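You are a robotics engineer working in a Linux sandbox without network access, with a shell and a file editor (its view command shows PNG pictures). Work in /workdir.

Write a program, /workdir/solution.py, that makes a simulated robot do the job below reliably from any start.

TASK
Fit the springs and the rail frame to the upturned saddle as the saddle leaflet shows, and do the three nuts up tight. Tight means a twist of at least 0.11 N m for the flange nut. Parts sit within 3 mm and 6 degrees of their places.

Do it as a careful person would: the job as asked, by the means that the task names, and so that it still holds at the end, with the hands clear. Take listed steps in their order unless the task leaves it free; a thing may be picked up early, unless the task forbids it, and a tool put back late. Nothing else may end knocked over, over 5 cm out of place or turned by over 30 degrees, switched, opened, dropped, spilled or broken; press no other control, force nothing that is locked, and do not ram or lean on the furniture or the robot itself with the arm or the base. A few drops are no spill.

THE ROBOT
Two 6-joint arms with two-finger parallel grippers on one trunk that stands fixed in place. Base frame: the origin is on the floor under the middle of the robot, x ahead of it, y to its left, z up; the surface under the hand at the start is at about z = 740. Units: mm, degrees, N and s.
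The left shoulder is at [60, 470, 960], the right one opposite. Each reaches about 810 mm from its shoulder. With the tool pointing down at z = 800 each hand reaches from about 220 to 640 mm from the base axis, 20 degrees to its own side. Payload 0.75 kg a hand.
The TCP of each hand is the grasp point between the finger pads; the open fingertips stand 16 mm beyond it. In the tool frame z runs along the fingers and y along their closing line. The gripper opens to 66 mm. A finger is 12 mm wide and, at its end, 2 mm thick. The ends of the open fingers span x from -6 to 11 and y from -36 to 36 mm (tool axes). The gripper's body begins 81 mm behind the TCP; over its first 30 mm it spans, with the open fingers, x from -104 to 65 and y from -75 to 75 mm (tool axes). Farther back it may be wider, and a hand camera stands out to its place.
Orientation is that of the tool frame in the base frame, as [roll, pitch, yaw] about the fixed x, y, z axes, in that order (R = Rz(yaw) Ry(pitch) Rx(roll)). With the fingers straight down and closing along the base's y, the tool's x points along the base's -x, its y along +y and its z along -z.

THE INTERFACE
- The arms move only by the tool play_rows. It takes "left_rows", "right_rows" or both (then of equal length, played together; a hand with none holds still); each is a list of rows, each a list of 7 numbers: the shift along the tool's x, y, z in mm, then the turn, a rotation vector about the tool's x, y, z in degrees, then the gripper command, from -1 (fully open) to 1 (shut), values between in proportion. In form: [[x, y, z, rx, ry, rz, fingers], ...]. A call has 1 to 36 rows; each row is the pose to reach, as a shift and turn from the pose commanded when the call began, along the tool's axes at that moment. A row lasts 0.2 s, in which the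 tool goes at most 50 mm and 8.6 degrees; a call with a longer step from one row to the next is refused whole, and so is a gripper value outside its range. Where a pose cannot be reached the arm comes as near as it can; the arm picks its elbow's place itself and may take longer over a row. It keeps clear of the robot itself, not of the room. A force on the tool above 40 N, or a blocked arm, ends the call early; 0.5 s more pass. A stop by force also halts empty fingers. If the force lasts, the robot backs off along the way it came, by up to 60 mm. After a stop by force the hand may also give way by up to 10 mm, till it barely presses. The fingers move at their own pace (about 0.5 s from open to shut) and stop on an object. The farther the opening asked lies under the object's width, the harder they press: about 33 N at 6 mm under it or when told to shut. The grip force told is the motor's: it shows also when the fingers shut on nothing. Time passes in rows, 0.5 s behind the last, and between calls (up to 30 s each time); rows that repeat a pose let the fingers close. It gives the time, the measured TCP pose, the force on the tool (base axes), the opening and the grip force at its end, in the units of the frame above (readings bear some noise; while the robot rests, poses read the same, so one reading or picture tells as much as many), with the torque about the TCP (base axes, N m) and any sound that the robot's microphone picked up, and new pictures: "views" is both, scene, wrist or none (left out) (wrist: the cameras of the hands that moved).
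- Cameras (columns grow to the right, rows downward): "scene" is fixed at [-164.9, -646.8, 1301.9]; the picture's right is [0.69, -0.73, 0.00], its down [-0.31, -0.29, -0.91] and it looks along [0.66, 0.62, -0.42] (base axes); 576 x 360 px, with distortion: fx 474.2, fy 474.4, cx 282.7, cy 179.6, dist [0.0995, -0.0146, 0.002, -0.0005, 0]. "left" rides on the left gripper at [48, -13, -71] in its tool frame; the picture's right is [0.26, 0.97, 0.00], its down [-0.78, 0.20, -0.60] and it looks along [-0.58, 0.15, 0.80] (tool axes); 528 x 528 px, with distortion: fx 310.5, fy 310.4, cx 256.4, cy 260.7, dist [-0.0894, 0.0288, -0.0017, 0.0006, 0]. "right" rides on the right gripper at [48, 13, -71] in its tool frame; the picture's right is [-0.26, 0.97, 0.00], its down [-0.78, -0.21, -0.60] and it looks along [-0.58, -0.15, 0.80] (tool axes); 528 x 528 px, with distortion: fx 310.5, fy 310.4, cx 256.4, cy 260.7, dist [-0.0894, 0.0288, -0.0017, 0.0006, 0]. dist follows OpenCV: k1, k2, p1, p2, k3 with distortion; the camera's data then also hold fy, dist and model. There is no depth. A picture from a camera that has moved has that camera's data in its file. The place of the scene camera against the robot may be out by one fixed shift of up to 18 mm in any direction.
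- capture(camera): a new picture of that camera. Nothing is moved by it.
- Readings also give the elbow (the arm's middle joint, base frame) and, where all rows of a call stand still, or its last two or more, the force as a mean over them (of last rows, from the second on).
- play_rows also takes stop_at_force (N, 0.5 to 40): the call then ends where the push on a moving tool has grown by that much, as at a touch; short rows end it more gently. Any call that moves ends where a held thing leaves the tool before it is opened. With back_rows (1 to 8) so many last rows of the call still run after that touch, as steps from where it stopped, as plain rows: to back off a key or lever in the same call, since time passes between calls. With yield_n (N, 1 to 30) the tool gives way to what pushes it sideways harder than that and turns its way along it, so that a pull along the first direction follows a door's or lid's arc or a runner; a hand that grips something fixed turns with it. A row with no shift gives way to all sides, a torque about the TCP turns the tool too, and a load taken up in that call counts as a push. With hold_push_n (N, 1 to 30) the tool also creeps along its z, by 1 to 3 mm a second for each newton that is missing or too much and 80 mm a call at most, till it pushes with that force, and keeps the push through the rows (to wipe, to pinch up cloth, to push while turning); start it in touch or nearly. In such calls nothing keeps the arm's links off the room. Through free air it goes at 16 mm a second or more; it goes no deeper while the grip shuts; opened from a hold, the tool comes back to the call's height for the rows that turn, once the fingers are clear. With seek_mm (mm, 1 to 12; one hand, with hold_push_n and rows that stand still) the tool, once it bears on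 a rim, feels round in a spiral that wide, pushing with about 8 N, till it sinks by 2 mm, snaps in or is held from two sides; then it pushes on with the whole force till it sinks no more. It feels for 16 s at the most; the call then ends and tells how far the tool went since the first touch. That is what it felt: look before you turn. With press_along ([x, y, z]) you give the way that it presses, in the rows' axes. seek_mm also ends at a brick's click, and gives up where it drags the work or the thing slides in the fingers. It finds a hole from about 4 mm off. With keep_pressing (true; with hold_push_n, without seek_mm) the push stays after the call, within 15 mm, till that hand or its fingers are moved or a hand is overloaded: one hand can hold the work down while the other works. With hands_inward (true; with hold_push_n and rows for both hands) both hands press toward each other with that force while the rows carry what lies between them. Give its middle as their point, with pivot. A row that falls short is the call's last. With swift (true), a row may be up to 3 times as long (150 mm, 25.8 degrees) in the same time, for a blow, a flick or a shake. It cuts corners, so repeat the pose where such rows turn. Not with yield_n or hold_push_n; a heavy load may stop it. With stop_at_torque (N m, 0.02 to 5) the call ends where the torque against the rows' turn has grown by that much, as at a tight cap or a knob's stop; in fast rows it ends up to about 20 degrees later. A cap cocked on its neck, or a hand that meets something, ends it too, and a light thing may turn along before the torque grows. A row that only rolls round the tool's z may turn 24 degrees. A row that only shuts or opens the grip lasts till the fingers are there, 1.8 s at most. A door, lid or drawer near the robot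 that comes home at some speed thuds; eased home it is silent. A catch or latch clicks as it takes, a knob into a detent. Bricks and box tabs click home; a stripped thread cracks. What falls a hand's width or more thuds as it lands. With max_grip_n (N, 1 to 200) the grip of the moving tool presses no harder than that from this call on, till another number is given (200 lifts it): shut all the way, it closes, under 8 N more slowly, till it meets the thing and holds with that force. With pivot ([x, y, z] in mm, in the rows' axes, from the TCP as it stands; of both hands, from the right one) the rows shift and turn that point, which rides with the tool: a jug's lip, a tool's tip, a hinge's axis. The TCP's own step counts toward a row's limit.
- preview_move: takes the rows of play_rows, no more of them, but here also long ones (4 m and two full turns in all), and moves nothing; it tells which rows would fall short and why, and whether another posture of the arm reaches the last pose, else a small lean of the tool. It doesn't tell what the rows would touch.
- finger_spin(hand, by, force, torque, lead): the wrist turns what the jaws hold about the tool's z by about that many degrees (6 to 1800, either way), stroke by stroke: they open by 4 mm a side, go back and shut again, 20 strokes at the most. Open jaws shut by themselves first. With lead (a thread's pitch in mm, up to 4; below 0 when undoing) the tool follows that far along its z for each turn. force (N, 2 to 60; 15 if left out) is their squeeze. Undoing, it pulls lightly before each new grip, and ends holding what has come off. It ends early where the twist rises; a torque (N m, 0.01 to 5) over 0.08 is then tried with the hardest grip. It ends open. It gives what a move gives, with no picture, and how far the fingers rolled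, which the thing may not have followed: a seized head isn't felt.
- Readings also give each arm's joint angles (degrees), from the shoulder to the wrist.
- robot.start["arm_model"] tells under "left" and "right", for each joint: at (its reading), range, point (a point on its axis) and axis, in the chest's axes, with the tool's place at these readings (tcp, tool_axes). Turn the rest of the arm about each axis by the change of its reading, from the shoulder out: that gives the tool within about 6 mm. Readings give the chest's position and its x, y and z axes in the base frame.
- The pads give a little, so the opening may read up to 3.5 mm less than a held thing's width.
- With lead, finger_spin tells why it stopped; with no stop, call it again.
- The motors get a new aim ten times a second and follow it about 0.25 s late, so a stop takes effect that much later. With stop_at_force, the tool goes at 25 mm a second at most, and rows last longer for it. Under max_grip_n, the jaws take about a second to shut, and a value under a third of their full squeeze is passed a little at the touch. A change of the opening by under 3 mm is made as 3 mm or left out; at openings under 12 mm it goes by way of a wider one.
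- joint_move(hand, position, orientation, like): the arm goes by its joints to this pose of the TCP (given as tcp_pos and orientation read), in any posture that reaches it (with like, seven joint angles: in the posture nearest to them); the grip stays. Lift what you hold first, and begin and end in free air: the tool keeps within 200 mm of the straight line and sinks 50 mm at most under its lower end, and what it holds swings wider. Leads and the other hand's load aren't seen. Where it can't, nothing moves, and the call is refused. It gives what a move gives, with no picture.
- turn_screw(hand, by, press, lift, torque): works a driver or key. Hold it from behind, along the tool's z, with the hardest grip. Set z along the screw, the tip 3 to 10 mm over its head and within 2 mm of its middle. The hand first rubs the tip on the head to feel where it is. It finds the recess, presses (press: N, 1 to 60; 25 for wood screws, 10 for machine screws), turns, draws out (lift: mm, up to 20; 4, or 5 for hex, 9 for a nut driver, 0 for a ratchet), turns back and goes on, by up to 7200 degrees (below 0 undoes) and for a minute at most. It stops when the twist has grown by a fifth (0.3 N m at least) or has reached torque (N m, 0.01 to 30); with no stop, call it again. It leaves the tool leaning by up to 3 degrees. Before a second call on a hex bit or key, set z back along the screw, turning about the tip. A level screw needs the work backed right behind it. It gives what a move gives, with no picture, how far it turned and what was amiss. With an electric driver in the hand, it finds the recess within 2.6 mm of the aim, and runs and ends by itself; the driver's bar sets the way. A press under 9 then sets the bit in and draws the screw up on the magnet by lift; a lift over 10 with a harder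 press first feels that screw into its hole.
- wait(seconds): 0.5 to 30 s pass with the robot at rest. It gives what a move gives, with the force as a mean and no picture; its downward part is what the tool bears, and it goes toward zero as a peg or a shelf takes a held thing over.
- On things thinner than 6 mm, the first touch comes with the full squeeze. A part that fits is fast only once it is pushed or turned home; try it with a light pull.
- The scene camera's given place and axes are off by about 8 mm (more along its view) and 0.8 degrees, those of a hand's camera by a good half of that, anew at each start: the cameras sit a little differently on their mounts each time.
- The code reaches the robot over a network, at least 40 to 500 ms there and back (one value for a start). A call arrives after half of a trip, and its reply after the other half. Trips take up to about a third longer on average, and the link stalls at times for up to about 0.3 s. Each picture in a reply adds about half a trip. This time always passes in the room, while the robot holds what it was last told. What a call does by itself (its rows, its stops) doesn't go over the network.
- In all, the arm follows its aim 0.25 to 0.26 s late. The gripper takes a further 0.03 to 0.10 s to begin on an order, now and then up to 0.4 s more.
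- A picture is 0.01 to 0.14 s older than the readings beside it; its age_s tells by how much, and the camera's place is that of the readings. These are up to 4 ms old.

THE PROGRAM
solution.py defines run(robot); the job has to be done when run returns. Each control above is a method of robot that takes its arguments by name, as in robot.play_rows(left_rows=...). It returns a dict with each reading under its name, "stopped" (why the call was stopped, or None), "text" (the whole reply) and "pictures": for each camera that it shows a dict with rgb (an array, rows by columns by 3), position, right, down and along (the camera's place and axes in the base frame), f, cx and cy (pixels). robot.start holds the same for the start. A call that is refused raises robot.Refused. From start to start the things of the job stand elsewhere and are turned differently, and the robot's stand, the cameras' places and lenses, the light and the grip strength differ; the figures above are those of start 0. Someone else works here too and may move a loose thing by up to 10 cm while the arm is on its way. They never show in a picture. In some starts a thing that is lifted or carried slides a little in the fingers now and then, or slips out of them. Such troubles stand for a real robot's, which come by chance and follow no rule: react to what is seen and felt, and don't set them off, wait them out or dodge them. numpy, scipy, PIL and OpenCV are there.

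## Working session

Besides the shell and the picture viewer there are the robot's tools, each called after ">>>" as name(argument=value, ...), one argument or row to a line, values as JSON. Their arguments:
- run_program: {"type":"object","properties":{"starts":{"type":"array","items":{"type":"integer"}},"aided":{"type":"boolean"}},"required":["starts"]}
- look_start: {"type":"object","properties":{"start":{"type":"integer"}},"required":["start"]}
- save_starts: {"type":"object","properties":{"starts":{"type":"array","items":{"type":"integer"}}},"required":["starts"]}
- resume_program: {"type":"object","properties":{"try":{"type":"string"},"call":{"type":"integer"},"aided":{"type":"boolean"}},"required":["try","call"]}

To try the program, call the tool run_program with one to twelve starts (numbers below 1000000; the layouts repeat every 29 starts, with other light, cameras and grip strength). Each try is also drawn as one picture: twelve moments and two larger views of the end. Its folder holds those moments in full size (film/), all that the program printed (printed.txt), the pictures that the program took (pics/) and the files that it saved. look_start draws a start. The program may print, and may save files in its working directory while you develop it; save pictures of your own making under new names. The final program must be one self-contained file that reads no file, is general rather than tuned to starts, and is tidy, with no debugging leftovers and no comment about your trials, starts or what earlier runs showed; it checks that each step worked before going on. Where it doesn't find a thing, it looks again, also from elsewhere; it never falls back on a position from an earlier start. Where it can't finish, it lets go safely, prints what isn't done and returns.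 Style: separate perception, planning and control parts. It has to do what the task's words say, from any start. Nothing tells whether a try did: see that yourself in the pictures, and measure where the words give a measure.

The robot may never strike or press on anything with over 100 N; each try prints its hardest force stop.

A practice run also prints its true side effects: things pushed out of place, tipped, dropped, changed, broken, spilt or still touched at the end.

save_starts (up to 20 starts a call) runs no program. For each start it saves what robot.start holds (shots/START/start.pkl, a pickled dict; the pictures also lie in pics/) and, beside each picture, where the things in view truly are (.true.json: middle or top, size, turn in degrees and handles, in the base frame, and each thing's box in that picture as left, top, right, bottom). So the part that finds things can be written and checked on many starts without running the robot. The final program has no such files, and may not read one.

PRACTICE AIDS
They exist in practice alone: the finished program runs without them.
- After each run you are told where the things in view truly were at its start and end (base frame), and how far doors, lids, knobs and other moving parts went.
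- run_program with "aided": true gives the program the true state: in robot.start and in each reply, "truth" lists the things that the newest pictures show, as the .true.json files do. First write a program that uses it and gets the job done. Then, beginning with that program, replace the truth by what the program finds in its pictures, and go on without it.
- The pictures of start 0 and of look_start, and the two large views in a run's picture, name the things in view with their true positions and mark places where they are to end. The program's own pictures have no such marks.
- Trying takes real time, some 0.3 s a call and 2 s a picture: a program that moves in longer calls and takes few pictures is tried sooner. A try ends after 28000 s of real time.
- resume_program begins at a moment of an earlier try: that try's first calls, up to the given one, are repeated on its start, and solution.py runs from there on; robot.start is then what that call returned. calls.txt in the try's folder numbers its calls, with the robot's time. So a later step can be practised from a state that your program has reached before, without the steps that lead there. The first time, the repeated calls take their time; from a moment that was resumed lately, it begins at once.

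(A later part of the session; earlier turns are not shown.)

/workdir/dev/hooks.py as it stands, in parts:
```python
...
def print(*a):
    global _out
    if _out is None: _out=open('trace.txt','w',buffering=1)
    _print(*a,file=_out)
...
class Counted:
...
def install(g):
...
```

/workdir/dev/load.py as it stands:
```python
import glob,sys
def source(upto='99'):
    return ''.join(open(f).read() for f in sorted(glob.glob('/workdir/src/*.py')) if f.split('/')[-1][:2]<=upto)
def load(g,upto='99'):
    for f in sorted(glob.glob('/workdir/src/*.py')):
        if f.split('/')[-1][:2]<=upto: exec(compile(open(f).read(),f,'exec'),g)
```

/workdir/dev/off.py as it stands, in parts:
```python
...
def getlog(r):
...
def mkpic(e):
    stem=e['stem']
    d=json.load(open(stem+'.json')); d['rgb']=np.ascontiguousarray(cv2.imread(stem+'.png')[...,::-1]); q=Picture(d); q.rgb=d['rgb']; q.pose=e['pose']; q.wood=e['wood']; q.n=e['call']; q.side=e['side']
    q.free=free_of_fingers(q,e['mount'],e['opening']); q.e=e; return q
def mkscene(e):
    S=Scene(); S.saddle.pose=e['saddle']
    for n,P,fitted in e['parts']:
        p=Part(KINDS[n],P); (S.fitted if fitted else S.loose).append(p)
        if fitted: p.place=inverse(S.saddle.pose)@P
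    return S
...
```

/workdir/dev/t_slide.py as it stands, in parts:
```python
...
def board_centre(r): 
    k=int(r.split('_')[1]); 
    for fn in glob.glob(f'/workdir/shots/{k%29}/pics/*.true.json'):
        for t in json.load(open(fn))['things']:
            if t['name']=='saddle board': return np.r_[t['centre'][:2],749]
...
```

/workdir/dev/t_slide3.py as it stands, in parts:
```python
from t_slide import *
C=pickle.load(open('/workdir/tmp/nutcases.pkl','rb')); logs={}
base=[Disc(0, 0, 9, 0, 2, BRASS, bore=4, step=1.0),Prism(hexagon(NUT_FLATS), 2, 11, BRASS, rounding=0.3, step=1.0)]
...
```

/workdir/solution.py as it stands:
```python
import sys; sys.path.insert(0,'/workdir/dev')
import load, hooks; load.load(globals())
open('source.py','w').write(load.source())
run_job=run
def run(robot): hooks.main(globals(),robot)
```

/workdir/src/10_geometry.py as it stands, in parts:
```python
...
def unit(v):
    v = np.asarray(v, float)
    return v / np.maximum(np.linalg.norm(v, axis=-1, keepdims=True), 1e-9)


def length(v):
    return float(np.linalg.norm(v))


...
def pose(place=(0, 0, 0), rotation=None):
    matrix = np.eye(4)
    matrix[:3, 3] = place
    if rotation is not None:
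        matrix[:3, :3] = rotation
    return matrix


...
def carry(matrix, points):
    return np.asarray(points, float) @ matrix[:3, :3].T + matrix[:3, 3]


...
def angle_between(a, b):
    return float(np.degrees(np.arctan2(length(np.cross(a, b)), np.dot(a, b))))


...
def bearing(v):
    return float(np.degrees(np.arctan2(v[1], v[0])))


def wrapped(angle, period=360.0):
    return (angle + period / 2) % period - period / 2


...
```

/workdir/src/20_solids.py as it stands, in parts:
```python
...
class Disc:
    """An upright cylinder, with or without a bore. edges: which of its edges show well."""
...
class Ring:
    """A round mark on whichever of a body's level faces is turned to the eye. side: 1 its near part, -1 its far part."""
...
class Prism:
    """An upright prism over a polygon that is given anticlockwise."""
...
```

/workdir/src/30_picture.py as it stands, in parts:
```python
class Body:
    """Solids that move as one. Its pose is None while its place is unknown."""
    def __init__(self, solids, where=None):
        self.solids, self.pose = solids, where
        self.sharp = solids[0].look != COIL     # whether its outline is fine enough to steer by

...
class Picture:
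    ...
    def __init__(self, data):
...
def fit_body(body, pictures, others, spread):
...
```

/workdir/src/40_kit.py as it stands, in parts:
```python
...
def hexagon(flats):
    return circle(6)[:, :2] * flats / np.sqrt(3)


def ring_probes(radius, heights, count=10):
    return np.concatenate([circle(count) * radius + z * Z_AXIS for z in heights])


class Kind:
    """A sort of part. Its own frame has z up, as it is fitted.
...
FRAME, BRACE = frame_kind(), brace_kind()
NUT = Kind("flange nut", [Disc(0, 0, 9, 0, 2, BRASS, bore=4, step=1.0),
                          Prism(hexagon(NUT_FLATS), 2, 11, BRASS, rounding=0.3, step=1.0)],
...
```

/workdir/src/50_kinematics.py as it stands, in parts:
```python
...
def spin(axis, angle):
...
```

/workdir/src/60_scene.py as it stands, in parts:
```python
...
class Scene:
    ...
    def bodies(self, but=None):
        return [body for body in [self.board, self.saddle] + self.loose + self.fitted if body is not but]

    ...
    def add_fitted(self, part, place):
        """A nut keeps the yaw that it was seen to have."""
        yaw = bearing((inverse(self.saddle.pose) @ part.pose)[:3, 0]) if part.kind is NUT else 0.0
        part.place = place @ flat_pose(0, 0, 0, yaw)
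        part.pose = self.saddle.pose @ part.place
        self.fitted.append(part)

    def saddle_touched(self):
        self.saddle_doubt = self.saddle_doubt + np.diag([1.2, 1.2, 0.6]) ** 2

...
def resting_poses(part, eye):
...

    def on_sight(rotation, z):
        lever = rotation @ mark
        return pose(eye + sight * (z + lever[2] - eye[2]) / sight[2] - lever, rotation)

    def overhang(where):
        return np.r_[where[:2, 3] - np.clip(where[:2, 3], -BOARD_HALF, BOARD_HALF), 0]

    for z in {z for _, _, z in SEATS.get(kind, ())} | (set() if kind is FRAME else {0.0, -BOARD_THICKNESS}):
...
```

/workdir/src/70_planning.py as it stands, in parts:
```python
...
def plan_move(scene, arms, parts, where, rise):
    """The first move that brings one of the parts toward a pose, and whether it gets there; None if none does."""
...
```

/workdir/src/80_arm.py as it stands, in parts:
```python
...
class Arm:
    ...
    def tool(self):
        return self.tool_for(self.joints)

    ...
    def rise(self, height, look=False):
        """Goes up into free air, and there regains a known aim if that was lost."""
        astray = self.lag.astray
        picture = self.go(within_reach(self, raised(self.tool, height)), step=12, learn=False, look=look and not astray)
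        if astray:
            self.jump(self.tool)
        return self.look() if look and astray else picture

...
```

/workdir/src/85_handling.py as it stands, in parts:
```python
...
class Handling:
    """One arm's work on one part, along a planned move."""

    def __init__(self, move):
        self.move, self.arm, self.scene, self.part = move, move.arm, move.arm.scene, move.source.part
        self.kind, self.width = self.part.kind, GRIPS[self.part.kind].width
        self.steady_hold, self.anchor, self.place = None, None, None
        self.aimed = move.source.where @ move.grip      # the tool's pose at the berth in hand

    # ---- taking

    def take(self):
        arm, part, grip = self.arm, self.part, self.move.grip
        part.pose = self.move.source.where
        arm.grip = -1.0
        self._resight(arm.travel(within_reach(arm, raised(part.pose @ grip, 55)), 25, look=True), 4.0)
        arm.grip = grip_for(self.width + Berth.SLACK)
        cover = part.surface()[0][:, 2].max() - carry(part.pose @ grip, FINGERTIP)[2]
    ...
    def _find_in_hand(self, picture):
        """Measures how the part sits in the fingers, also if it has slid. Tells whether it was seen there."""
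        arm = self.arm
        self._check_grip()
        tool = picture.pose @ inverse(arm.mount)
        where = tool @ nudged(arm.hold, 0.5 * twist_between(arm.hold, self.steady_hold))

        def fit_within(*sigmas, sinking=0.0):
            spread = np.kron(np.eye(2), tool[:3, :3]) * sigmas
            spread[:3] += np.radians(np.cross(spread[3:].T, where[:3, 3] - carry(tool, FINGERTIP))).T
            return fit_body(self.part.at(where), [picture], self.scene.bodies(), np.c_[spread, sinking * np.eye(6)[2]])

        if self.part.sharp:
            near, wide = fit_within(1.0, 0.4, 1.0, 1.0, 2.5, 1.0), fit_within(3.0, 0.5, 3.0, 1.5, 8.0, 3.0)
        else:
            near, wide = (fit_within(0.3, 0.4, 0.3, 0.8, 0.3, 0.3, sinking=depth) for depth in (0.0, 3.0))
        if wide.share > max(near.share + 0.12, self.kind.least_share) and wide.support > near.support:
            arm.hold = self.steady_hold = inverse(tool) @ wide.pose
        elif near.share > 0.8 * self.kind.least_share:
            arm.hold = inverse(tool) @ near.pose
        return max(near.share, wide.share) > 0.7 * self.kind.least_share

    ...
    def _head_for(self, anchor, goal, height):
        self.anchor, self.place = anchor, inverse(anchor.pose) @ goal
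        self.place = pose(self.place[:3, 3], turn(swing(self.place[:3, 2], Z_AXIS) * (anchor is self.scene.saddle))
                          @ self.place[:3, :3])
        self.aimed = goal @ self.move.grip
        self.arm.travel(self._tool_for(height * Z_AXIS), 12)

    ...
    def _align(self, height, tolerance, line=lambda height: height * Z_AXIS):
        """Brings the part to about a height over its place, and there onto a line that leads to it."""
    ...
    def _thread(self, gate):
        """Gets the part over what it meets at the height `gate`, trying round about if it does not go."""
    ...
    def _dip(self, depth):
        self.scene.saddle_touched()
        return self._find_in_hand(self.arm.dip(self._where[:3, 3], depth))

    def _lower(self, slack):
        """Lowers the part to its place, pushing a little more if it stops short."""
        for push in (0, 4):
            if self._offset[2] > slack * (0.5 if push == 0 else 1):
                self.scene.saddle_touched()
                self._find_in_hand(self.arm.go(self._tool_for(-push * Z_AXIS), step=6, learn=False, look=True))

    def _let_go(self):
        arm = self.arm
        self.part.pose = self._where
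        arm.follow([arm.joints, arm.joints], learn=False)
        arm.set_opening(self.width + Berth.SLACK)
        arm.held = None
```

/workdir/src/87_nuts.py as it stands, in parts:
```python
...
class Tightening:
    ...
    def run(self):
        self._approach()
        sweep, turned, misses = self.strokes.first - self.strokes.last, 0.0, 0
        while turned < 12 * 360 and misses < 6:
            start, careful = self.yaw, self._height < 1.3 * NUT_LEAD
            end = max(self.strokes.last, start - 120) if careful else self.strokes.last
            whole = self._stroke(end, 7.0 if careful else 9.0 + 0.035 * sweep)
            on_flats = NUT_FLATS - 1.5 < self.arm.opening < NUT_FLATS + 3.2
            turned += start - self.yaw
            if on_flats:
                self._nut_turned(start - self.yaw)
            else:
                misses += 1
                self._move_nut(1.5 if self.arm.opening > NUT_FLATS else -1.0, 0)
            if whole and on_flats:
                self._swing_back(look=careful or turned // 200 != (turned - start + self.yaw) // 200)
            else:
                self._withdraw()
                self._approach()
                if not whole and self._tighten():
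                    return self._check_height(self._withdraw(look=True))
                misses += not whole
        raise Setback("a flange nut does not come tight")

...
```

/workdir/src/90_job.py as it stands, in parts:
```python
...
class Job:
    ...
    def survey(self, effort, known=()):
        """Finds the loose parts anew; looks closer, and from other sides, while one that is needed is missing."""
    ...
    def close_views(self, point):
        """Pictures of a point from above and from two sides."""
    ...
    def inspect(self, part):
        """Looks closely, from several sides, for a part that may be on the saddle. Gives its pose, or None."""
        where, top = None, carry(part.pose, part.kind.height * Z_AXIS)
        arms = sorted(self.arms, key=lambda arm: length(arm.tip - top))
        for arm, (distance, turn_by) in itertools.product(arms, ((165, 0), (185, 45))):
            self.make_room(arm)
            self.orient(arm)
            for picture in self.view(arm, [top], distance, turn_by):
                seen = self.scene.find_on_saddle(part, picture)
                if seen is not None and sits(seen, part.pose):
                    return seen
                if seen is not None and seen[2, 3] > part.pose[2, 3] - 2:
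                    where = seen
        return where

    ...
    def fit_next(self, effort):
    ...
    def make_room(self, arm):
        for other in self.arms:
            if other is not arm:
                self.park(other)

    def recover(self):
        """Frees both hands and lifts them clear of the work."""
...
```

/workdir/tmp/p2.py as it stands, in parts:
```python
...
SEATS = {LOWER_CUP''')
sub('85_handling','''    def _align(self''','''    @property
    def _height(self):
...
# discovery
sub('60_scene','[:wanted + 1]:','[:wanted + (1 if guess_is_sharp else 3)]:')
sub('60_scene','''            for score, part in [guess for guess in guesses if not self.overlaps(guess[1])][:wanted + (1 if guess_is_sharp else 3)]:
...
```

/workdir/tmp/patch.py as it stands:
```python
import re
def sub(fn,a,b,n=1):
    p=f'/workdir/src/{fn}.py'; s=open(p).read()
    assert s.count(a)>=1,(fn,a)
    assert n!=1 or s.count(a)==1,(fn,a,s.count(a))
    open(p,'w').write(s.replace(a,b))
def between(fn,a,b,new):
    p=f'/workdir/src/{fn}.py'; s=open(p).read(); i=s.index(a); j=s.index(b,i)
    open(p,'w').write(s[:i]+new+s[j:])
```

```bash
cd /workdir; cat > tmp/p1.py <<'EOF'
import sys; sys.path.insert(0,'/workdir/tmp')
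from patch import *
between('60_scene','    def on_sight(rotation, z):','    def overhang(where):','''    def on_sight(rotation, z):
        """The flatter the line of sight, the less a change of height is put down to a slide along it."""
        place, way = eye + sight - rotation @ mark, unit(sight)
        place += (z - place[2]) * way[2] / (way[2] ** 2 + 0.25 ** 2) * way
        return pose((*place[:2], z), rotation)

''')
between('40_kit','NUT = Kind("flange nut"','\n\nEYES','''NUT = Kind("flange nut", [Disc(0, 0, 8.8, 0, 2, BRASS, bore=4, rounding=0.9, step=1.6),
                          Prism(hexagon(NUT_FLATS), 2, 11, BRASS, rounding=0.3, step=1.0),
                          Ring(0, 0, 4.3, 0, 11, CREASE, step=1.0)],
           60, "brass", ring_probes(5, [3, 9], 6), ring_probes(15, [6]), least_share=0.45)
''')
between('85_handling','''        def fit_within(*sigmas, sinking=0.0):''','''        if wide.share > max(''','''        def fit_within(sigmas, sinking):
            spread = np.kron(np.eye(2), tool[:3, :3]) * sigmas
            spread[:3] += np.radians(np.cross(spread[3:].T, where[:3, 3] - carry(tool, FINGERTIP))).T
            return fit_body(self.part.at(where), [picture], self.scene.bodies(), np.c_[spread, sinking * np.eye(6)[2]])

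        fits = [fit_within(*play) for play in self.PLAY.get(self.kind, self.USUAL_PLAY)]
        near, wide = fits[0], fits[-1]
''')
sub('85_handling','''    """One arm's work on one part, along a planned move."""

''','''    """One arm's work on one part, along a planned move."""

    # How far a part may sit off in the fingers (along and about the tool's axes, and downward): as taken,
    # and after a slide. A spring's slide cannot be seen, because it looks the same a coil further on.
    USUAL_PLAY = [((1.0, 0.4, 1.0, 1.0, 2.5, 1.0), 0.0), ((3.0, 0.5, 3.0, 1.5, 8.0, 3.0), 0.0)]
    PLAY = {NUT: [((0.6, 0.4, 0.3, 1.0, 1.0, 1.0), sinking) for sinking in (0.5, 3.0)],
            **dict.fromkeys((LARGE_SPRING, NOSE_SPRING), [((0.3, 0.4, 0.3, 0.8, 0.3, 0.3), 0.0)])}

''')
EOF
python3 tmp/p1.py; cat dev/t_disc3.py; grep -n "least_share" src/*.py
```

```text
from off import *
pd=Scene.pin_down
def pin(s,part,views,d):
    ft=pd(s,part,views,d)
    if not part.sharp:
        c=carry(ft.pose,(0,0,part.kind.height/2)); n,t,yaw,tilt=min(T,key=lambda t:length(t[1]-c))
        e=s.refit(Part(part.kind,ft.pose),views,1,1,1,1)
        print(f"   {part.kind.name[:5]} {'lying' if part.lying else 'up   '} share {ft.share:.2f} edge {e.share:.2f} views {len(views)} | {n[:10]} {tilt} err {f(c-t,0)}")
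    return ft
Scene.pin_down=pin
for r in sys.argv[1:]:
    L=getlog(r); k=int(r.split('_')[1]); sees=[e for e in L if e['kind']=='see']
    qs=[mkpic(e) for e in sees if not e['parts']]; T=truth(k); print(r)
    S=mkscene(qs[-1].e)
    for kinds,n in zip(Job.LOOKS,(1,2,4,1,1,3)): S.discover(kinds,qs,Scene.LOW,Scene.HIGH,n)
src/40_kit.py:87:    def __init__(self, name, solids, period, evidence, inside, outside, least_score=0.45, least_share=0.5):
src/40_kit.py:89:        self.least_score, self.least_share = least_score, least_share
src/40_kit.py:139:           60, "brass", ring_probes(5, [3, 9], 6), ring_probes(15, [6]), least_share=0.45)
src/60_scene.py:180:        return fit.pose if (fit.share + filling) / 2 > 1.2 * kind.least_share else None
src/60_scene.py:198:                    if fit.count >= 25 and fit.share > part.kind.least_share:
src/60_scene.py:200:                        part.doubtful = share < part.kind.least_share + (0.05 if part.sharp else 0.25)
src/85_handling.py:47:        if fit.share < (STANDING_SPRING_SHARE if standing_spring else self.kind.least_share):
src/85_handling.py:74:        if wide.share > max(near.share + 0.12, self.kind.least_share) and wide.support > near.support:
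src/85_handling.py:76:        elif near.share > 0.8 * self.kind.least_share:
src/85_handling.py:78:        return max(near.share, wide.share) > 0.7 * self.kind.least_share
```

```bash
cd /workdir/dev; cat > t_nutmodel.py <<'EOF'
from t_slide import *
old=[Disc(0, 0, 9, 0, 2, BRASS, bore=4, step=1.0),Prism(hexagon(NUT_FLATS), 2, 11, BRASS, rounding=0.3, step=1.0)]
V={'old':old,'new':NUT.solids,'noring':NUT.solids[:2]}
res={}
for d in sorted(glob.glob('/workdir/runs/027_start*')):
    r=d.split('/')[-1].replace('start',''); L=getlog(r); B=board_centre(r)
    R={e['call']:e['reply'] for e in L if e['kind']=='call'}; sees={e['call']:e for e in L if e['kind']=='see'}; done=set(); cnt={}
    for x in L:
        if x['kind']!='fit' or x['name']!=['flange nut'] or x['n'] not in sees or x['n'] in done: continue
        if x['by'] not in ('pin_down','find_on_saddle','_sight','run','_approach','_swing_back'): continue
        done.add(x['n']); cnt[x['by']]=cnt.get(x['by'],0)+1
        if cnt[x['by']]>8: continue
        e=sees[x['n']]; T=[t for t in R[e['call']].get('truth') or [] if t['name']=='flange nut']
        if not T: continue
        mid=carry(x['start'],(0,0,5.5)); t=min(T,key=lambda t:length(np.array(t['centre'])-B-mid)); c=np.array(t['centre'])-B
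        if length(c-mid)>6 or t['tilt']>5: continue
        q=mkpic(e); S=mkscene(e); others=[b for b in S.bodies() if not(getattr(b,'kind',None) is NUT and length(b.pose[:3,3]-mid)<12)]
        sp={'pin_down':np.diag([2,2,0,0,0,4.]),'find_on_saddle':np.diag([1.5,1.5,3,3,3,20.])}.get(x['by'],np.diag([.8,.8,.5,.5,.5,15.]))
        for k,sol in V.items():
            st=x['start'].copy()
            ft=fit_body(Body(sol,st),[q],others,sp); dd=carry(ft.pose,(0,0,5.5))-c
            res.setdefault((x['by'],k),[]).append([ft.share,*dd,wrapped(bearing(ft.pose[:3,0])-t['yaw'],60),angle_between(ft.pose[:3,2],Z_AXIS)])
for k,v in sorted(res.items()):
    v=np.array(v); yaw=v[:,4]; m=np.degrees(np.angle(np.mean(np.exp(1j*np.radians(yaw*6)))))/6; v[:,4]=wrapped(yaw-m,60)
    print(k,len(v),'share',np.percentile(v[:,0],[0,10,50]),'mean',v[:,1:].mean(0),'sd',v[:,1:].std(0),'maxyaw',np.abs(v[:,4]).max().round(1))
EOF
time python3 t_nutmodel.py
```

```text
('_approach', 'new') 46 share [0.51 0.56 0.62] mean [ 0.39  0.05  0.53 -0.78  0.09] sd [0.55 0.47 0.23 6.36 0.05] maxyaw 25.7
('_approach', 'noring') 46 share [0.52 0.55 0.65] mean [ 0.54  0.25  0.55 -0.06  0.09] sd [0.66 0.54 0.22 2.52 0.04] maxyaw 10.4
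('_approach', 'old') 46 share [0.51 0.57 0.67] mean [ 0.46  0.13  0.62 -0.68  0.1 ] sd [0.53 0.47 0.25 5.11 0.04] maxyaw 22.7
('_swing_back', 'new') 56 share [0.53 0.56 0.62] mean [ 0.2  -0.01  0.84  0.06  0.16] sd [0.49 0.43 0.26 2.86 0.07] maxyaw 11.1
('_swing_back', 'noring') 56 share [0.53 0.6  0.69] mean [ 0.43  0.22  0.77 -0.    0.15] sd [0.46 0.46 0.27 0.62 0.06] maxyaw 1.4
('_swing_back', 'old') 56 share [0.63 0.67 0.74] mean [0.33 0.26 0.86 0.   0.08] sd [0.4  0.35 0.28 0.59 0.03] maxyaw 1.4
('find_on_saddle', 'new') 40 share [0.53 0.61 0.67] mean [ 0.32 -0.29  1.41 -0.02  1.34] sd [0.86 0.72 1.32 2.34 0.88] maxyaw 8.6
('find_on_saddle', 'noring') 40 share [0.58 0.64 0.75] mean [ 0.56 -0.2   1.3   0.01  1.34] sd [0.84 0.82 1.56 2.1  0.55] maxyaw 7.4
('find_on_saddle', 'old') 40 share [0.57 0.64 0.75] mean [ 0.47 -0.13  1.26  0.02  1.94] sd [0.7  0.67 1.42 1.83 0.9 ] maxyaw 7.6
('pin_down', 'new') 61 share [0.41 0.57 0.63] mean [ 0.5   0.01  0.45 -0.28  1.12] sd [0.64 0.58 0.49 5.16 3.3 ] maxyaw 17.9
('pin_down', 'noring') 61 share [0.42 0.57 0.71] mean [ 0.76  0.11  0.45 -0.35  1.12] sd [0.66 0.61 0.49 5.2  3.3 ] maxyaw 18.8
('pin_down', 'old') 61 share [0.51 0.56 0.65] mean [ 0.88  0.15  0.45 -0.35  1.12] sd [0.77 0.61 0.49 5.18 3.3 ] maxyaw 18.9
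real	0m34.879s
user	0m45.711s
sys	0m1.398s
```

```bash
cd /workdir/dev; python3 - <<'EOF'
import pickle,numpy as np
np.set_printoptions(precision=2,suppress=True,linewidth=200)
meta,res=pickle.load(open('/workdir/tmp/ns3.pkl','rb'))
dz=np.array([m[2] for m in meta])-0.3
for name,v in res.items():
  v=np.array(v)
  for th in (0.06,0.12,1):
    use=v[:,4]>v[:,0]+th; est=np.where(use,v[:,5],v[:,1]); e=est-dz
    print(name,th,use.mean().round(2),'err sd',e.std().round(2),'mean',e.mean().round(2),'max',np.abs(e).max().round(1),'>2',np.mean(np.abs(e)>2).round(3),'share',np.percentile(v[:,0],[1,5,50]),'x',v[:,2].mean().round(2),v[:,2].std().round(2))
EOF
```

```text
base 0.06 0.26 err sd 1.07 mean 0.08 max 2.6 >2 0.063 share [0.49 0.55 0.77] x 0.12 0.43
base 0.12 0.12 err sd 1.02 mean 0.07 max 2.6 >2 0.056 share [0.49 0.55 0.77] x 0.12 0.43
base 1 0.0 err sd 0.99 mean 0.02 max 2.7 >2 0.06 share [0.49 0.55 0.77] x 0.12 0.43
round 0.06 0.35 err sd 1.07 mean -0.09 max 2.7 >2 0.06 share [0.48 0.55 0.74] x 0.06 0.38
round 0.12 0.13 err sd 0.98 mean -0.1 max 2.7 >2 0.053 share [0.48 0.55 0.74] x 0.06 0.38
round 1 0.0 err sd 0.95 mean -0.06 max 2.6 >2 0.053 share [0.48 0.55 0.74] x 0.06 0.38
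hole 0.06 0.08 err sd 0.95 mean -0.13 max 3.0 >2 0.056 share [0.44 0.5  0.7 ] x 0.23 0.5
hole 0.12 0.02 err sd 0.93 mean -0.15 max 2.6 >2 0.053 share [0.44 0.5  0.7 ] x 0.23 0.5
hole 1 0.0 err sd 0.92 mean -0.11 max 2.6 >2 0.049 share [0.44 0.5  0.7 ] x 0.23 0.5
roundhole 0.06 0.12 err sd 0.93 mean -0.23 max 2.5 >2 0.035 share [0.44 0.51 0.66] x 0.23 0.37
roundhole 0.12 0.04 err sd 0.88 mean -0.19 max 2.5 >2 0.032 share [0.44 0.51 0.66] x 0.23 0.37
roundhole 1 0.0 err sd 0.9 mean -0.16 max 2.6 >2 0.035 share [0.44 0.51 0.66] x 0.23 0.37
rh2 0.06 0.04 err sd 0.86 mean -0.14 max 2.4 >2 0.028 share [0.45 0.5  0.63] x 0.22 0.32
rh2 0.12 0.01 err sd 0.85 mean -0.15 max 2.4 >2 0.028 share [0.45 0.5  0.63] x 0.22 0.32
rh2 1 0.0 err sd 0.86 mean -0.13 max 2.4 >2 0.032 share [0.45 0.5  0.63] x 0.22 0.32
```

```bash
cd /workdir; cat > tmp/p1.py <<'EOF'
import sys; sys.path.insert(0,'/workdir/tmp')
from patch import *
between('40_kit','NUT = Kind("flange nut"','\n\nEYES','''NUT = Kind("flange nut", [Disc(0, 0, 9, 0, 2, BRASS, bore=4, step=1.0),
                          Prism(hexagon(NUT_FLATS), 2, 11, BRASS, rounding=0.3, step=1.0)],
           60, "brass", ring_probes(5, [3, 9], 6), ring_probes(15, [6]))
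''')
between('85_handling','''    # How far a part may sit off''','''    def __init__(self, move):''','''    # How far a part may sit off in the fingers, along and about the tool's axes: as taken, and after a slide.
    # A slide cannot be seen on a spring, which looks the same a coil further on, or on the small nut.
    USUAL_PLAY = [(1.0, 0.4, 1.0, 1.0, 2.5, 1.0), (3.0, 0.5, 3.0, 1.5, 8.0, 3.0)]
    PLAY = {NUT: [(0.6, 0.4, 0.5, 1.0, 1.0, 1.0)],
            **dict.fromkeys((LARGE_SPRING, NOSE_SPRING), [(0.3, 0.4, 0.3, 0.8, 0.3, 0.3)])}

''')
between('85_handling','''        def fit_within(sigmas, sinking):''','''        if wide.share > max(''','''        def fit_within(sigmas):
            spread = np.kron(np.eye(2), tool[:3, :3]) * sigmas
            spread[:3] += np.radians(np.cross(spread[3:].T, where[:3, 3] - carry(tool, FINGERTIP))).T
            return fit_body(self.part.at(where), [picture], self.scene.bodies(), spread)

        fits = [fit_within(sigmas) for sigmas in self.PLAY.get(self.kind, self.USUAL_PLAY)]
        near, wide = fits[0], fits[-1]
''')
EOF
python3 tmp/p1.py
cat > dev/springtest.py <<'EOF'
# practice only: leaves springs well and badly seated, and pictures them
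import sys; sys.path.insert(0,'/workdir/dev')
import load, hooks; load.load(globals())
def run(robot):
    g=globals(); hooks.install(g); R=hooks.Counted(robot); out=open('springs.txt','w',buffering=1)
    rng=np.random.default_rng(int(abs(robot.start['left_tcp_pos'][0]*1000+robot.start['right_force'][0]*1e5)))
    job=Job(R); job.survey(0)
    job.fit_next(0); job.fit_next(0)
    for step in [s for s in job.steps if s.kind in (LARGE_SPRING,NOSE_SPRING)]:
        try:
            parts=[p for p in job.scene.loose if p.kind is step.kind and not p.lying]
            plan=plan_move(job.scene,job.arms,parts,job.scene.saddle.pose@step.place,step.gates[0]+12) if parts else None
            if plan is None or not plan[1]: continue
            move,_=plan; job.make_room(move.arm); H=job.handling=Handling(move); H.take(); arm=move.arm
            H._head_for(job.scene.saddle,move.goal,step.gates[0]+18); H._thread(step.gates[0])
            bad=rng.random()<0.7
            if bad:
                aside=spin(2,rng.uniform(0,360))[:,0]*(rng.uniform(4,7) if step.kind is LARGE_SPRING else rng.uniform(2.5,4))
                H._align(step.gates[1]+4.5,1.5,lambda h: aside+h*Z_AXIS); H._dip(6)
            else:
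                H._thread(step.gates[1]); H._lower(4.0)
            H._let_go(); job.scene.saddle_touched(); c=hooks.CALLS[0]; arm.rise(35,look=True)
            part=H.part; part.pose=job.scene.saddle.pose@step.place
            job.close_views(carry(part.pose,step.kind.height*Z_AXIS))
            out.write(f"{step.kind.name}|{bad}|{c}|{hooks.CALLS[0]}|{step.place[:3,3].tolist()}\n")
            job.scene.add_fitted(part,step.place)
        except Setback as s:
            out.write(f'# {step.kind.name} setback {s}\n')
            try: job.recover()
            except Setback: break
EOF
cp dev/springtest.py solution.py
```

```text
(no output)
```

>>> run_program(
  starts=[29,30,31,33,35,37,38,40],
  aided=true,
)

```text
start 29: the program ran to its end; ended at 284 s after 102 calls; force stops 0; side effects: none; picture: runs/028_start29/film.png
truly, at the start (base frame, mm): spring cup middle [385.0, 200.0, 761.0], turned -90.0 degrees; spring cup middle [385.0, 340.0, 757.0], turned -90.0 degrees; large coil spring middle [301.0, 238.0, 770.0], turned 24.0 degrees; spring cup middle [460.0, 200.0, 761.0], turned -90.0 degrees; spring cup middle [460.0, 340.0, 757.0], turned -90.0 degrees; large coil spring middle [596.0, 147.0, 779.0], turned -131.0 degrees; small nose spring middle [609.0, -37.0, 769.0], turned -138.0 degrees; rail frame middle [400.0, -257.0, 764.0], turned 131.0 degrees; cross brace middle [550.0, 295.0, 760.0], turned -90.0 degrees; flange nut middle [555.0, -167.0, 762.0], turned -90.0 degrees; flange nut middle [555.0, -229.0, 762.0], turned -90.0 degrees; flange nut middle [555.0, -291.0, 762.0], turned -90.0 degrees; saddle top middle [455.0, 15.0, 805.0], turned -90.0 degrees; saddle board middle [480.0, 10.0, 764.0],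 turned -90.0 degrees
truly, at the end (base frame, mm): spring cup middle [395.0, 91.0, 776.0], turned -74.0 degrees; spring cup middle [385.0, 340.0, 757.0], turned -90.0 degrees; large coil spring middle [515.0, 90.0, 805.0], turned -46.0 degrees; spring cup middle [514.0, 90.0, 776.0], turned 1.0 degrees; spring cup middle [460.0, 340.0, 757.0], turned -90.0 degrees; large coil spring middle [394.0, 90.0, 805.0], turned -153.0 degrees; small nose spring middle [454.0, -80.0, 792.0], turned -178.0 degrees; rail frame middle [400.0, -257.0, 764.0], turned 131.0 degrees; cross brace middle [550.0, 295.0, 760.0], turned -90.0 degrees; flange nut middle [555.0, -167.0, 762.0], turned -90.0 degrees; flange nut middle [555.0, -229.0, 762.0], turned -90.0 degrees; flange nut middle [555.0, -291.0, 762.0], turned -90.0 degrees; saddle board middle [480.0, 10.0, 764.0], turned -90.0 degrees; saddle top middle [454.0, 15.0, 805.0], turned -90.0 degrees; saddle leaflet middle [750.0, -265.0, 873.0], turned -90.0 degrees; orange t-shirt middle [787.0, 65.0, 766.0], its own corners (two of the hem, then the upper outer ends) [[764.0, 120.0, 746.0], [811.0, 95.0, 742.0], [753.0, 56.0, 741.0], [933.0, 67.0, 747.0]], the middle of its top edge [825.0, 26.0, 742.0], 20% lying open

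start 30: the program ran to its end; ended at 350 s after 105 calls; force stops 0; side effects: none; picture: runs/028_start30/film.png
truly, at the start (base frame, mm): spring cup middle [385.0, 100.0, 761.0], turned -90.0 degrees; spring cup middle [385.0, 240.0, 757.0], turned -90.0 degrees; large coil spring middle [307.0, -73.0, 770.0], turned -26.0 degrees; spring cup middle [460.0, 100.0, 761.0], turned -90.0 degrees; spring cup middle [460.0, 240.0, 757.0], turned -90.0 degrees; large coil spring middle [499.0, 168.0, 779.0], turned 99.0 degrees; small nose spring middle [308.0, 179.0, 760.0], turned 61.0 degrees; rail frame middle [365.0, -362.0, 763.0], turned -75.0 degrees; cross brace middle [550.0, 195.0, 760.0], turned -90.0 degrees; flange nut middle [555.0, -267.0, 762.0], turned -90.0 degrees; flange nut middle [555.0, -329.0, 762.0], turned -90.0 degrees; flange nut middle [555.0, -391.0, 762.0], turned -90.0 degrees; saddle top middle [455.0, -85.0, 805.0], turned -90.0 degrees; saddle board middle [480.0, -90.0, 764.0], turned -90.0 degrees
truly, at the end (base frame, mm): spring cup middle [514.0, -10.0, 776.0], turned -120.0 degrees; spring cup middle [385.0, 240.0, 757.0], turned -90.0 degrees; large coil spring middle [515.0, -10.0, 805.0], turned 5.0 degrees; spring cup middle [395.0, -10.0, 776.0], turned -31.0 degrees; spring cup middle [460.0, 240.0, 757.0], turned -90.0 degrees; large coil spring middle [395.0, -9.0, 805.0], turned 68.0 degrees; small nose spring middle [454.0, -181.0, 792.0], turned -18.0 degrees; rail frame middle [365.0, -362.0, 763.0], turned -75.0 degrees; cross brace middle [550.0, 195.0, 760.0], turned -90.0 degrees; flange nut middle [555.0, -267.0, 762.0], turned -90.0 degrees; flange nut middle [555.0, -329.0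, 762.0], turned -90.0 degrees; flange nut middle [555.0, -391.0, 762.0], turned -90.0 degrees; saddle board middle [480.0, -90.0, 764.0], turned -90.0 degrees; saddle top middle [454.0, -86.0, 805.0], turned -90.0 degrees; saddle leaflet middle [750.0, -365.0, 873.0], turned -90.0 degrees; orange t-shirt middle [787.0, -34.0, 766.0], its own corners (two of the hem, then the upper outer ends) [[764.0, 21.0, 746.0], [811.0, -5.0, 742.0], [753.0, -44.0, 741.0], [933.0, -33.0, 747.0]], the middle of its top edge [825.0, -74.0, 742.0], 20% lying open

start 31: the program ran to its end; ended at 251 s after 79 calls; force stops 0; side effects: none; picture: runs/028_start31/film.png
truly, at the start (base frame, mm): spring cup middle [385.0, 100.0, 761.0], turned -90.0 degrees; spring cup middle [385.0, 240.0, 757.0], turned -90.0 degrees; large coil spring middle [310.0, 68.0, 770.0], turned -90.0 degrees; spring cup middle [460.0, 100.0, 761.0], turned -90.0 degrees; spring cup middle [460.0, 240.0, 757.0], turned -90.0 degrees; large coil spring middle [460.0, 170.0, 779.0], turned -90.0 degrees; small nose spring middle [348.0, 297.0, 760.0], turned 52.0 degrees; rail frame middle [393.0, -383.0, 764.0], turned -86.0 degrees; cross brace middle [550.0, 195.0, 760.0], turned -90.0 degrees; flange nut middle [555.0, -267.0, 762.0], turned -90.0 degrees; flange nut middle [555.0, -329.0, 762.0], turned -90.0 degrees; flange nut middle [555.0, -391.0, 762.0], turned -90.0 degrees; saddle top middle [455.0, -85.0, 805.0], turned -90.0 degrees; saddle board middle [480.0, -90.0, 764.0], turned -90.0 degrees
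truly, at the end (base frame, mm): spring cup middle [514.0, -11.0, 776.0], turned -102.0 degrees; spring cup middle [385.0, 240.0, 757.0], turned -90.0 degrees; large coil spring middle [515.0, -10.0, 805.0], turned -89.0 degrees; spring cup middle [394.0, -11.0, 776.0], turned -47.0 degrees; spring cup middle [460.0, 240.0, 757.0], turned -90.0 degrees; large coil spring middle [393.0, -10.0, 805.0], turned -120.0 degrees; small nose spring middle [348.0, 297.0, 760.0], turned 52.0 degrees; rail frame middle [393.0, -383.0, 764.0], turned -86.0 degrees; cross brace middle [550.0, 195.0, 760.0], turned -90.0 degrees; flange nut middle [555.0, -267.0, 762.0], turned -90.0 degrees; flange nut middle [555.0, -329.0, 762.0], turned -90.0 degrees; flange nut middle [555.0, -391.0, 762.0], turned -90.0 degrees; saddle top middle [454.0, -86.0, 805.0], turned -90.0 degrees; saddle board middle [480.0, -90.0, 764.0], turned -90.0 degrees; orange t-shirt middle [787.0, -35.0, 766.0], its own corners (two of the hem, then the upper outer ends) [[764.0, 20.0, 746.0], [811.0, -5.0, 742.0], [753.0, -44.0, 741.0], [933.0, -33.0, 747.0]], the middle of its top edge [825.0, -74.0, 742.0], 20% lying open

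start 33: the program ran to its end; ended at 339 s after 106 calls; force stops 0; side effects: none; picture: runs/028_start33/film.png
truly, at the start (base frame, mm): spring cup middle [385.0, 100.0, 761.0], turned -90.0 degrees; spring cup middle [385.0, 240.0, 757.0], turned -90.0 degrees; large coil spring middle [305.0, 63.0, 770.0], turned -152.0 degrees; spring cup middle [460.0, 100.0, 761.0], turned -90.0 degrees; spring cup middle [460.0, 240.0, 757.0], turned -90.0 degrees; large coil spring middle [460.0, 170.0, 779.0], turned -90.0 degrees; small nose spring middle [621.0, -160.0, 769.0], turned -157.0 degrees; rail frame middle [399.0, -333.0, 764.0], turned -174.0 degrees; cross brace middle [550.0, 195.0, 760.0], turned -90.0 degrees; flange nut middle [555.0, -267.0, 762.0], turned -90.0 degrees; flange nut middle [555.0, -329.0, 762.0], turned -90.0 degrees; flange nut middle [555.0, -391.0, 762.0], turned -90.0 degrees; saddle top middle [455.0, -85.0, 805.0], turned -90.0 degrees; saddle board middle [480.0, -90.0, 764.0], turned -90.0 degrees
truly, at the end (base frame, mm): spring cup middle [514.0, -10.0, 776.0], turned -120.0 degrees; spring cup middle [385.0, 240.0, 757.0], turned -90.0 degrees; large coil spring middle [514.0, -9.0, 805.0], turned -152.0 degrees; spring cup middle [394.0, -10.0, 776.0], turned -37.0 degrees; spring cup middle [460.0, 240.0, 757.0], turned -90.0 degrees; large coil spring middle [394.0, -11.0, 805.0], turned -95.0 degrees; small nose spring middle [453.0, -180.0, 792.0], turned 173.0 degrees; rail frame middle [399.0, -333.0, 764.0], turned -174.0 degrees; cross brace middle [550.0, 195.0, 760.0], turned -90.0 degrees; flange nut middle [555.0, -267.0, 762.0], turned -90.0 degrees; flange nut middle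 [555.0, -329.0, 762.0], turned -90.0 degrees; flange nut middle [555.0, -391.0, 762.0], turned -90.0 degrees; saddle board middle [480.0, -90.0, 764.0], turned -90.0 degrees; saddle top middle [454.0, -85.0, 805.0], turned -90.0 degrees; saddle leaflet middle [750.0, -365.0, 873.0], turned -90.0 degrees; orange t-shirt middle [787.0, -35.0, 766.0], its own corners (two of the hem, then the upper outer ends) [[764.0, 20.0, 746.0], [811.0, -5.0, 742.0], [753.0, -44.0, 741.0], [933.0, -33.0, 747.0]], the middle of its top edge [825.0, -74.0, 742.0], 20% lying open

start 35: the program ran to its end; ended at 397 s after 98 calls; force stops 0; side effects: none; picture: runs/028_start35/film.png
truly, at the start (base frame, mm): spring cup middle [385.0, 100.0, 761.0], turned -90.0 degrees; spring cup middle [385.0, 240.0, 757.0], turned -90.0 degrees; large coil spring middle [304.0, -56.0, 770.0], turned -98.0 degrees; spring cup middle [460.0, 100.0, 761.0], turned -90.0 degrees; spring cup middle [460.0, 240.0, 757.0], turned -90.0 degrees; large coil spring middle [300.0, 142.0, 770.0], turned -4.0 degrees; small nose spring middle [327.0, 301.0, 760.0], turned -116.0 degrees; rail frame middle [396.0, -323.0, 762.0], turned 16.0 degrees; cross brace middle [550.0, 195.0, 760.0], turned -90.0 degrees; flange nut middle [555.0, -267.0, 762.0], turned -90.0 degrees; flange nut middle [555.0, -329.0, 762.0], turned -90.0 degrees; flange nut middle [555.0, -391.0, 762.0], turned -90.0 degrees; saddle top middle [455.0, -85.0, 805.0], turned -90.0 degrees; saddle board middle [480.0, -90.0, 764.0], turned -90.0 degrees
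truly, at the end (base frame, mm): spring cup middle [514.0, -12.0, 776.0], turned -123.0 degrees; spring cup middle [385.0, 240.0, 757.0], turned -90.0 degrees; large coil spring middle [394.0, -11.0, 805.0], turned -108.0 degrees; spring cup middle [394.0, -11.0, 776.0], turned -75.0 degrees; spring cup middle [460.0, 240.0, 757.0], turned -90.0 degrees; large coil spring middle [513.0, -13.0, 805.0], turned -19.0 degrees; small nose spring middle [327.0, 301.0, 760.0], turned -116.0 degrees; rail frame middle [396.0, -323.0, 762.0], turned 16.0 degrees; cross brace middle [550.0, 195.0, 760.0], turned -90.0 degrees; flange nut middle [555.0, -267.0, 762.0], turned -90.0 degrees; flange nut middle [555.0, -329.0, 762.0], turned -90.0 degrees; flange nut middle [555.0, -391.0, 762.0], turned -90.0 degrees; saddle top middle [454.0, -87.0, 805.0], turned -90.0 degrees; saddle board middle [480.0, -90.0, 764.0], turned -90.0 degrees; orange t-shirt middle [787.0, -34.0, 766.0], its own corners (two of the hem, then the upper outer ends) [[764.0, 21.0, 746.0], [811.0, -5.0, 742.0], [753.0, -44.0, 741.0], [933.0, -33.0, 747.0]], the middle of its top edge [825.0, -74.0, 742.0], 20% lying open

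start 37: the program ran to its end; ended at 287 s after 101 calls; force stops 0; side effects: none; picture: runs/028_start37/film.png
truly, at the start (base frame, mm): spring cup middle [385.0, 200.0, 761.0], turned -90.0 degrees; spring cup middle [385.0, 340.0, 757.0], turned -90.0 degrees; large coil spring middle [468.0, 401.0, 770.0], turned -83.0 degrees; spring cup middle [460.0, 200.0, 761.0], turned -90.0 degrees; spring cup middle [460.0, 340.0, 757.0], turned -90.0 degrees; large coil spring middle [605.0, 304.0, 779.0], turned 117.0 degrees; small nose spring middle [611.0, 71.0, 769.0], turned -168.0 degrees; rail frame middle [361.0, -266.0, 763.0], turned 84.0 degrees; cross brace middle [550.0, 295.0, 760.0], turned -90.0 degrees; flange nut middle [555.0, -167.0, 762.0], turned -90.0 degrees; flange nut middle [555.0, -229.0, 762.0], turned -90.0 degrees; flange nut middle [555.0, -291.0, 762.0], turned -90.0 degrees; saddle top middle [455.0, 15.0, 805.0], turned -90.0 degrees; saddle board middle [480.0, 10.0, 764.0], turned -90.0 degrees
truly, at the end (base frame, mm): spring cup middle [394.0, 91.0, 776.0], turned -76.0 degrees; spring cup middle [385.0, 340.0, 757.0], turned -90.0 degrees; large coil spring middle [515.0, 89.0, 805.0], turned -83.0 degrees; spring cup middle [515.0, 90.0, 776.0], turned 0.0 degrees; spring cup middle [460.0, 340.0, 757.0], turned -90.0 degrees; large coil spring middle [393.0, 91.0, 805.0], turned 85.0 degrees; small nose spring middle [450.0, -77.0, 800.0], turned 171.0 degrees; rail frame middle [361.0, -266.0, 763.0], turned 84.0 degrees; cross brace middle [550.0, 295.0, 760.0], turned -90.0 degrees; flange nut middle [555.0, -167.0, 762.0], turned -90.0 degrees; flange nut middle [555.0, -229.0, 762.0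], turned -90.0 degrees; flange nut middle [555.0, -291.0, 762.0], turned -90.0 degrees; saddle board middle [480.0, 10.0, 764.0], turned -90.0 degrees; saddle top middle [454.0, 15.0, 805.0], turned -90.0 degrees; saddle leaflet middle [750.0, -265.0, 873.0], turned -90.0 degrees; orange t-shirt middle [787.0, 65.0, 766.0], its own corners (two of the hem, then the upper outer ends) [[764.0, 120.0, 746.0], [811.0, 95.0, 742.0], [753.0, 56.0, 741.0], [933.0, 67.0, 747.0]], the middle of its top edge [825.0, 26.0, 742.0], 20% lying open

start 38: the program ran to its end; ended at 288 s after 94 calls; force stops 0; side effects: none; picture: runs/028_start38/film.png
truly, at the start (base frame, mm): spring cup middle [385.0, 100.0, 761.0], turned -90.0 degrees; spring cup middle [385.0, 240.0, 757.0], turned -90.0 degrees; large coil spring middle [304.0, -136.0, 770.0], turned 164.0 degrees; spring cup middle [460.0, 100.0, 761.0], turned -90.0 degrees; spring cup middle [460.0, 240.0, 757.0], turned -90.0 degrees; large coil spring middle [309.0, 207.0, 770.0], turned 24.0 degrees; small nose spring middle [308.0, 37.0, 760.0], turned 124.0 degrees; rail frame middle [440.0, -341.0, 782.0], turned -90.0 degrees; cross brace middle [550.0, 195.0, 760.0], turned -90.0 degrees; flange nut middle [555.0, -267.0, 762.0], turned -90.0 degrees; flange nut middle [555.0, -329.0, 762.0], turned -90.0 degrees; flange nut middle [555.0, -391.0, 762.0], turned -90.0 degrees; saddle top middle [455.0, -85.0, 805.0], turned -90.0 degrees; saddle board middle [480.0, -90.0, 764.0], turned -90.0 degrees
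truly, at the end (base frame, mm): spring cup middle [514.0, -12.0, 776.0], turned -122.0 degrees; spring cup middle [385.0, 240.0, 757.0], turned -90.0 degrees; large coil spring middle [513.0, -11.0, 805.0], turned 178.0 degrees; spring cup middle [394.0, -10.0, 776.0], turned -72.0 degrees; spring cup middle [460.0, 240.0, 757.0], turned -90.0 degrees; large coil spring middle [394.0, -9.0, 805.0], turned -35.0 degrees; small nose spring middle [453.0, -181.0, 792.0], turned 106.0 degrees; rail frame middle [440.0, -341.0, 782.0], turned -90.0 degrees; cross brace middle [550.0, 195.0, 760.0], turned -90.0 degrees; flange nut middle [555.0, -267.0, 762.0], turned -90.0 degrees; flange nut middle [555.0, -329.0, 762.0], turned -90.0 degrees; flange nut middle [555.0, -391.0, 762.0], turned -90.0 degrees; saddle board middle [480.0, -90.0, 764.0], turned -90.0 degrees; saddle top middle [454.0, -86.0, 805.0], turned -90.0 degrees; saddle leaflet middle [750.0, -365.0, 873.0], turned -90.0 degrees; orange t-shirt middle [787.0, -34.0, 766.0], its own corners (two of the hem, then the upper outer ends) [[764.0, 21.0, 746.0], [811.0, -5.0, 742.0], [753.0, -44.0, 741.0], [933.0, -33.0, 747.0]], the middle of its top edge [825.0, -74.0, 742.0], 20% lying open

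start 40: the program ran to its end; ended at 305 s after 97 calls; force stops 0; side effects: none; picture: runs/028_start40/film.png
truly, at the start (base frame, mm): spring cup middle [385.0, 200.0, 761.0], turned -90.0 degrees; spring cup middle [385.0, 340.0, 757.0], turned -90.0 degrees; large coil spring middle [600.0, 357.0, 779.0], turned 4.0 degrees; spring cup middle [460.0, 200.0, 761.0], turned -90.0 degrees; spring cup middle [460.0, 340.0, 757.0], turned -90.0 degrees; large coil spring middle [460.0, 270.0, 779.0], turned -90.0 degrees; small nose spring middle [600.0, 156.0, 769.0], turned 172.0 degrees; rail frame middle [440.0, -241.0, 782.0], turned -90.0 degrees; cross brace middle [550.0, 295.0, 760.0], turned -90.0 degrees; flange nut middle [555.0, -167.0, 762.0], turned -90.0 degrees; flange nut middle [555.0, -229.0, 762.0], turned -90.0 degrees; flange nut middle [555.0, -291.0, 762.0], turned -90.0 degrees; saddle top middle [455.0, 15.0, 805.0], turned -90.0 degrees; saddle board middle [480.0, 10.0, 764.0], turned -90.0 degrees; folded orange t-shirt middle [775.0, 292.0, 771.0], turned -89.0 degrees; folded orange t-shirt middle [780.0, 298.0, 750.0], turned -91.0 degrees
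truly, at the end (base frame, mm): spring cup middle [396.0, 90.0, 776.0], turned -75.0 degrees; spring cup middle [385.0, 340.0, 757.0], turned -90.0 degrees; large coil spring middle [516.0, 90.0, 805.0], turned -27.0 degrees; spring cup middle [516.0, 90.0, 776.0], turned 14.0 degrees; spring cup middle [460.0, 340.0, 757.0], turned -90.0 degrees; large coil spring middle [396.0, 90.0, 805.0], turned -105.0 degrees; small nose spring middle [456.0, -80.0, 792.0], turned -176.0 degrees; rail frame middle [440.0, -241.0, 782.0], turned -90.0 degrees; cross brace middle [550.0, 295.0, 760.0], turned -90.0 degrees; flange nut middle [555.0, -167.0, 762.0], turned -90.0 degrees; flange nut middle [555.0, -229.0, 762.0], turned -90.0 degrees; flange nut middle [555.0, -291.0, 762.0], turned -90.0 degrees; saddle board middle [480.0, 10.0, 764.0], turned -90.0 degrees; saddle top middle [456.0, 14.0, 805.0], turned -90.0 degrees; saddle leaflet middle [750.0, -265.0, 873.0], turned -90.0 degrees; orange t-shirt middle [787.0, 65.0, 766.0], its own corners (two of the hem, then the upper outer ends) [[764.0, 120.0, 746.0], [811.0, 95.0, 742.0], [753.0, 56.0, 741.0], [933.0, 67.0, 747.0]], the middle of its top edge [825.0, 26.0, 742.0], 20% lying open
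```

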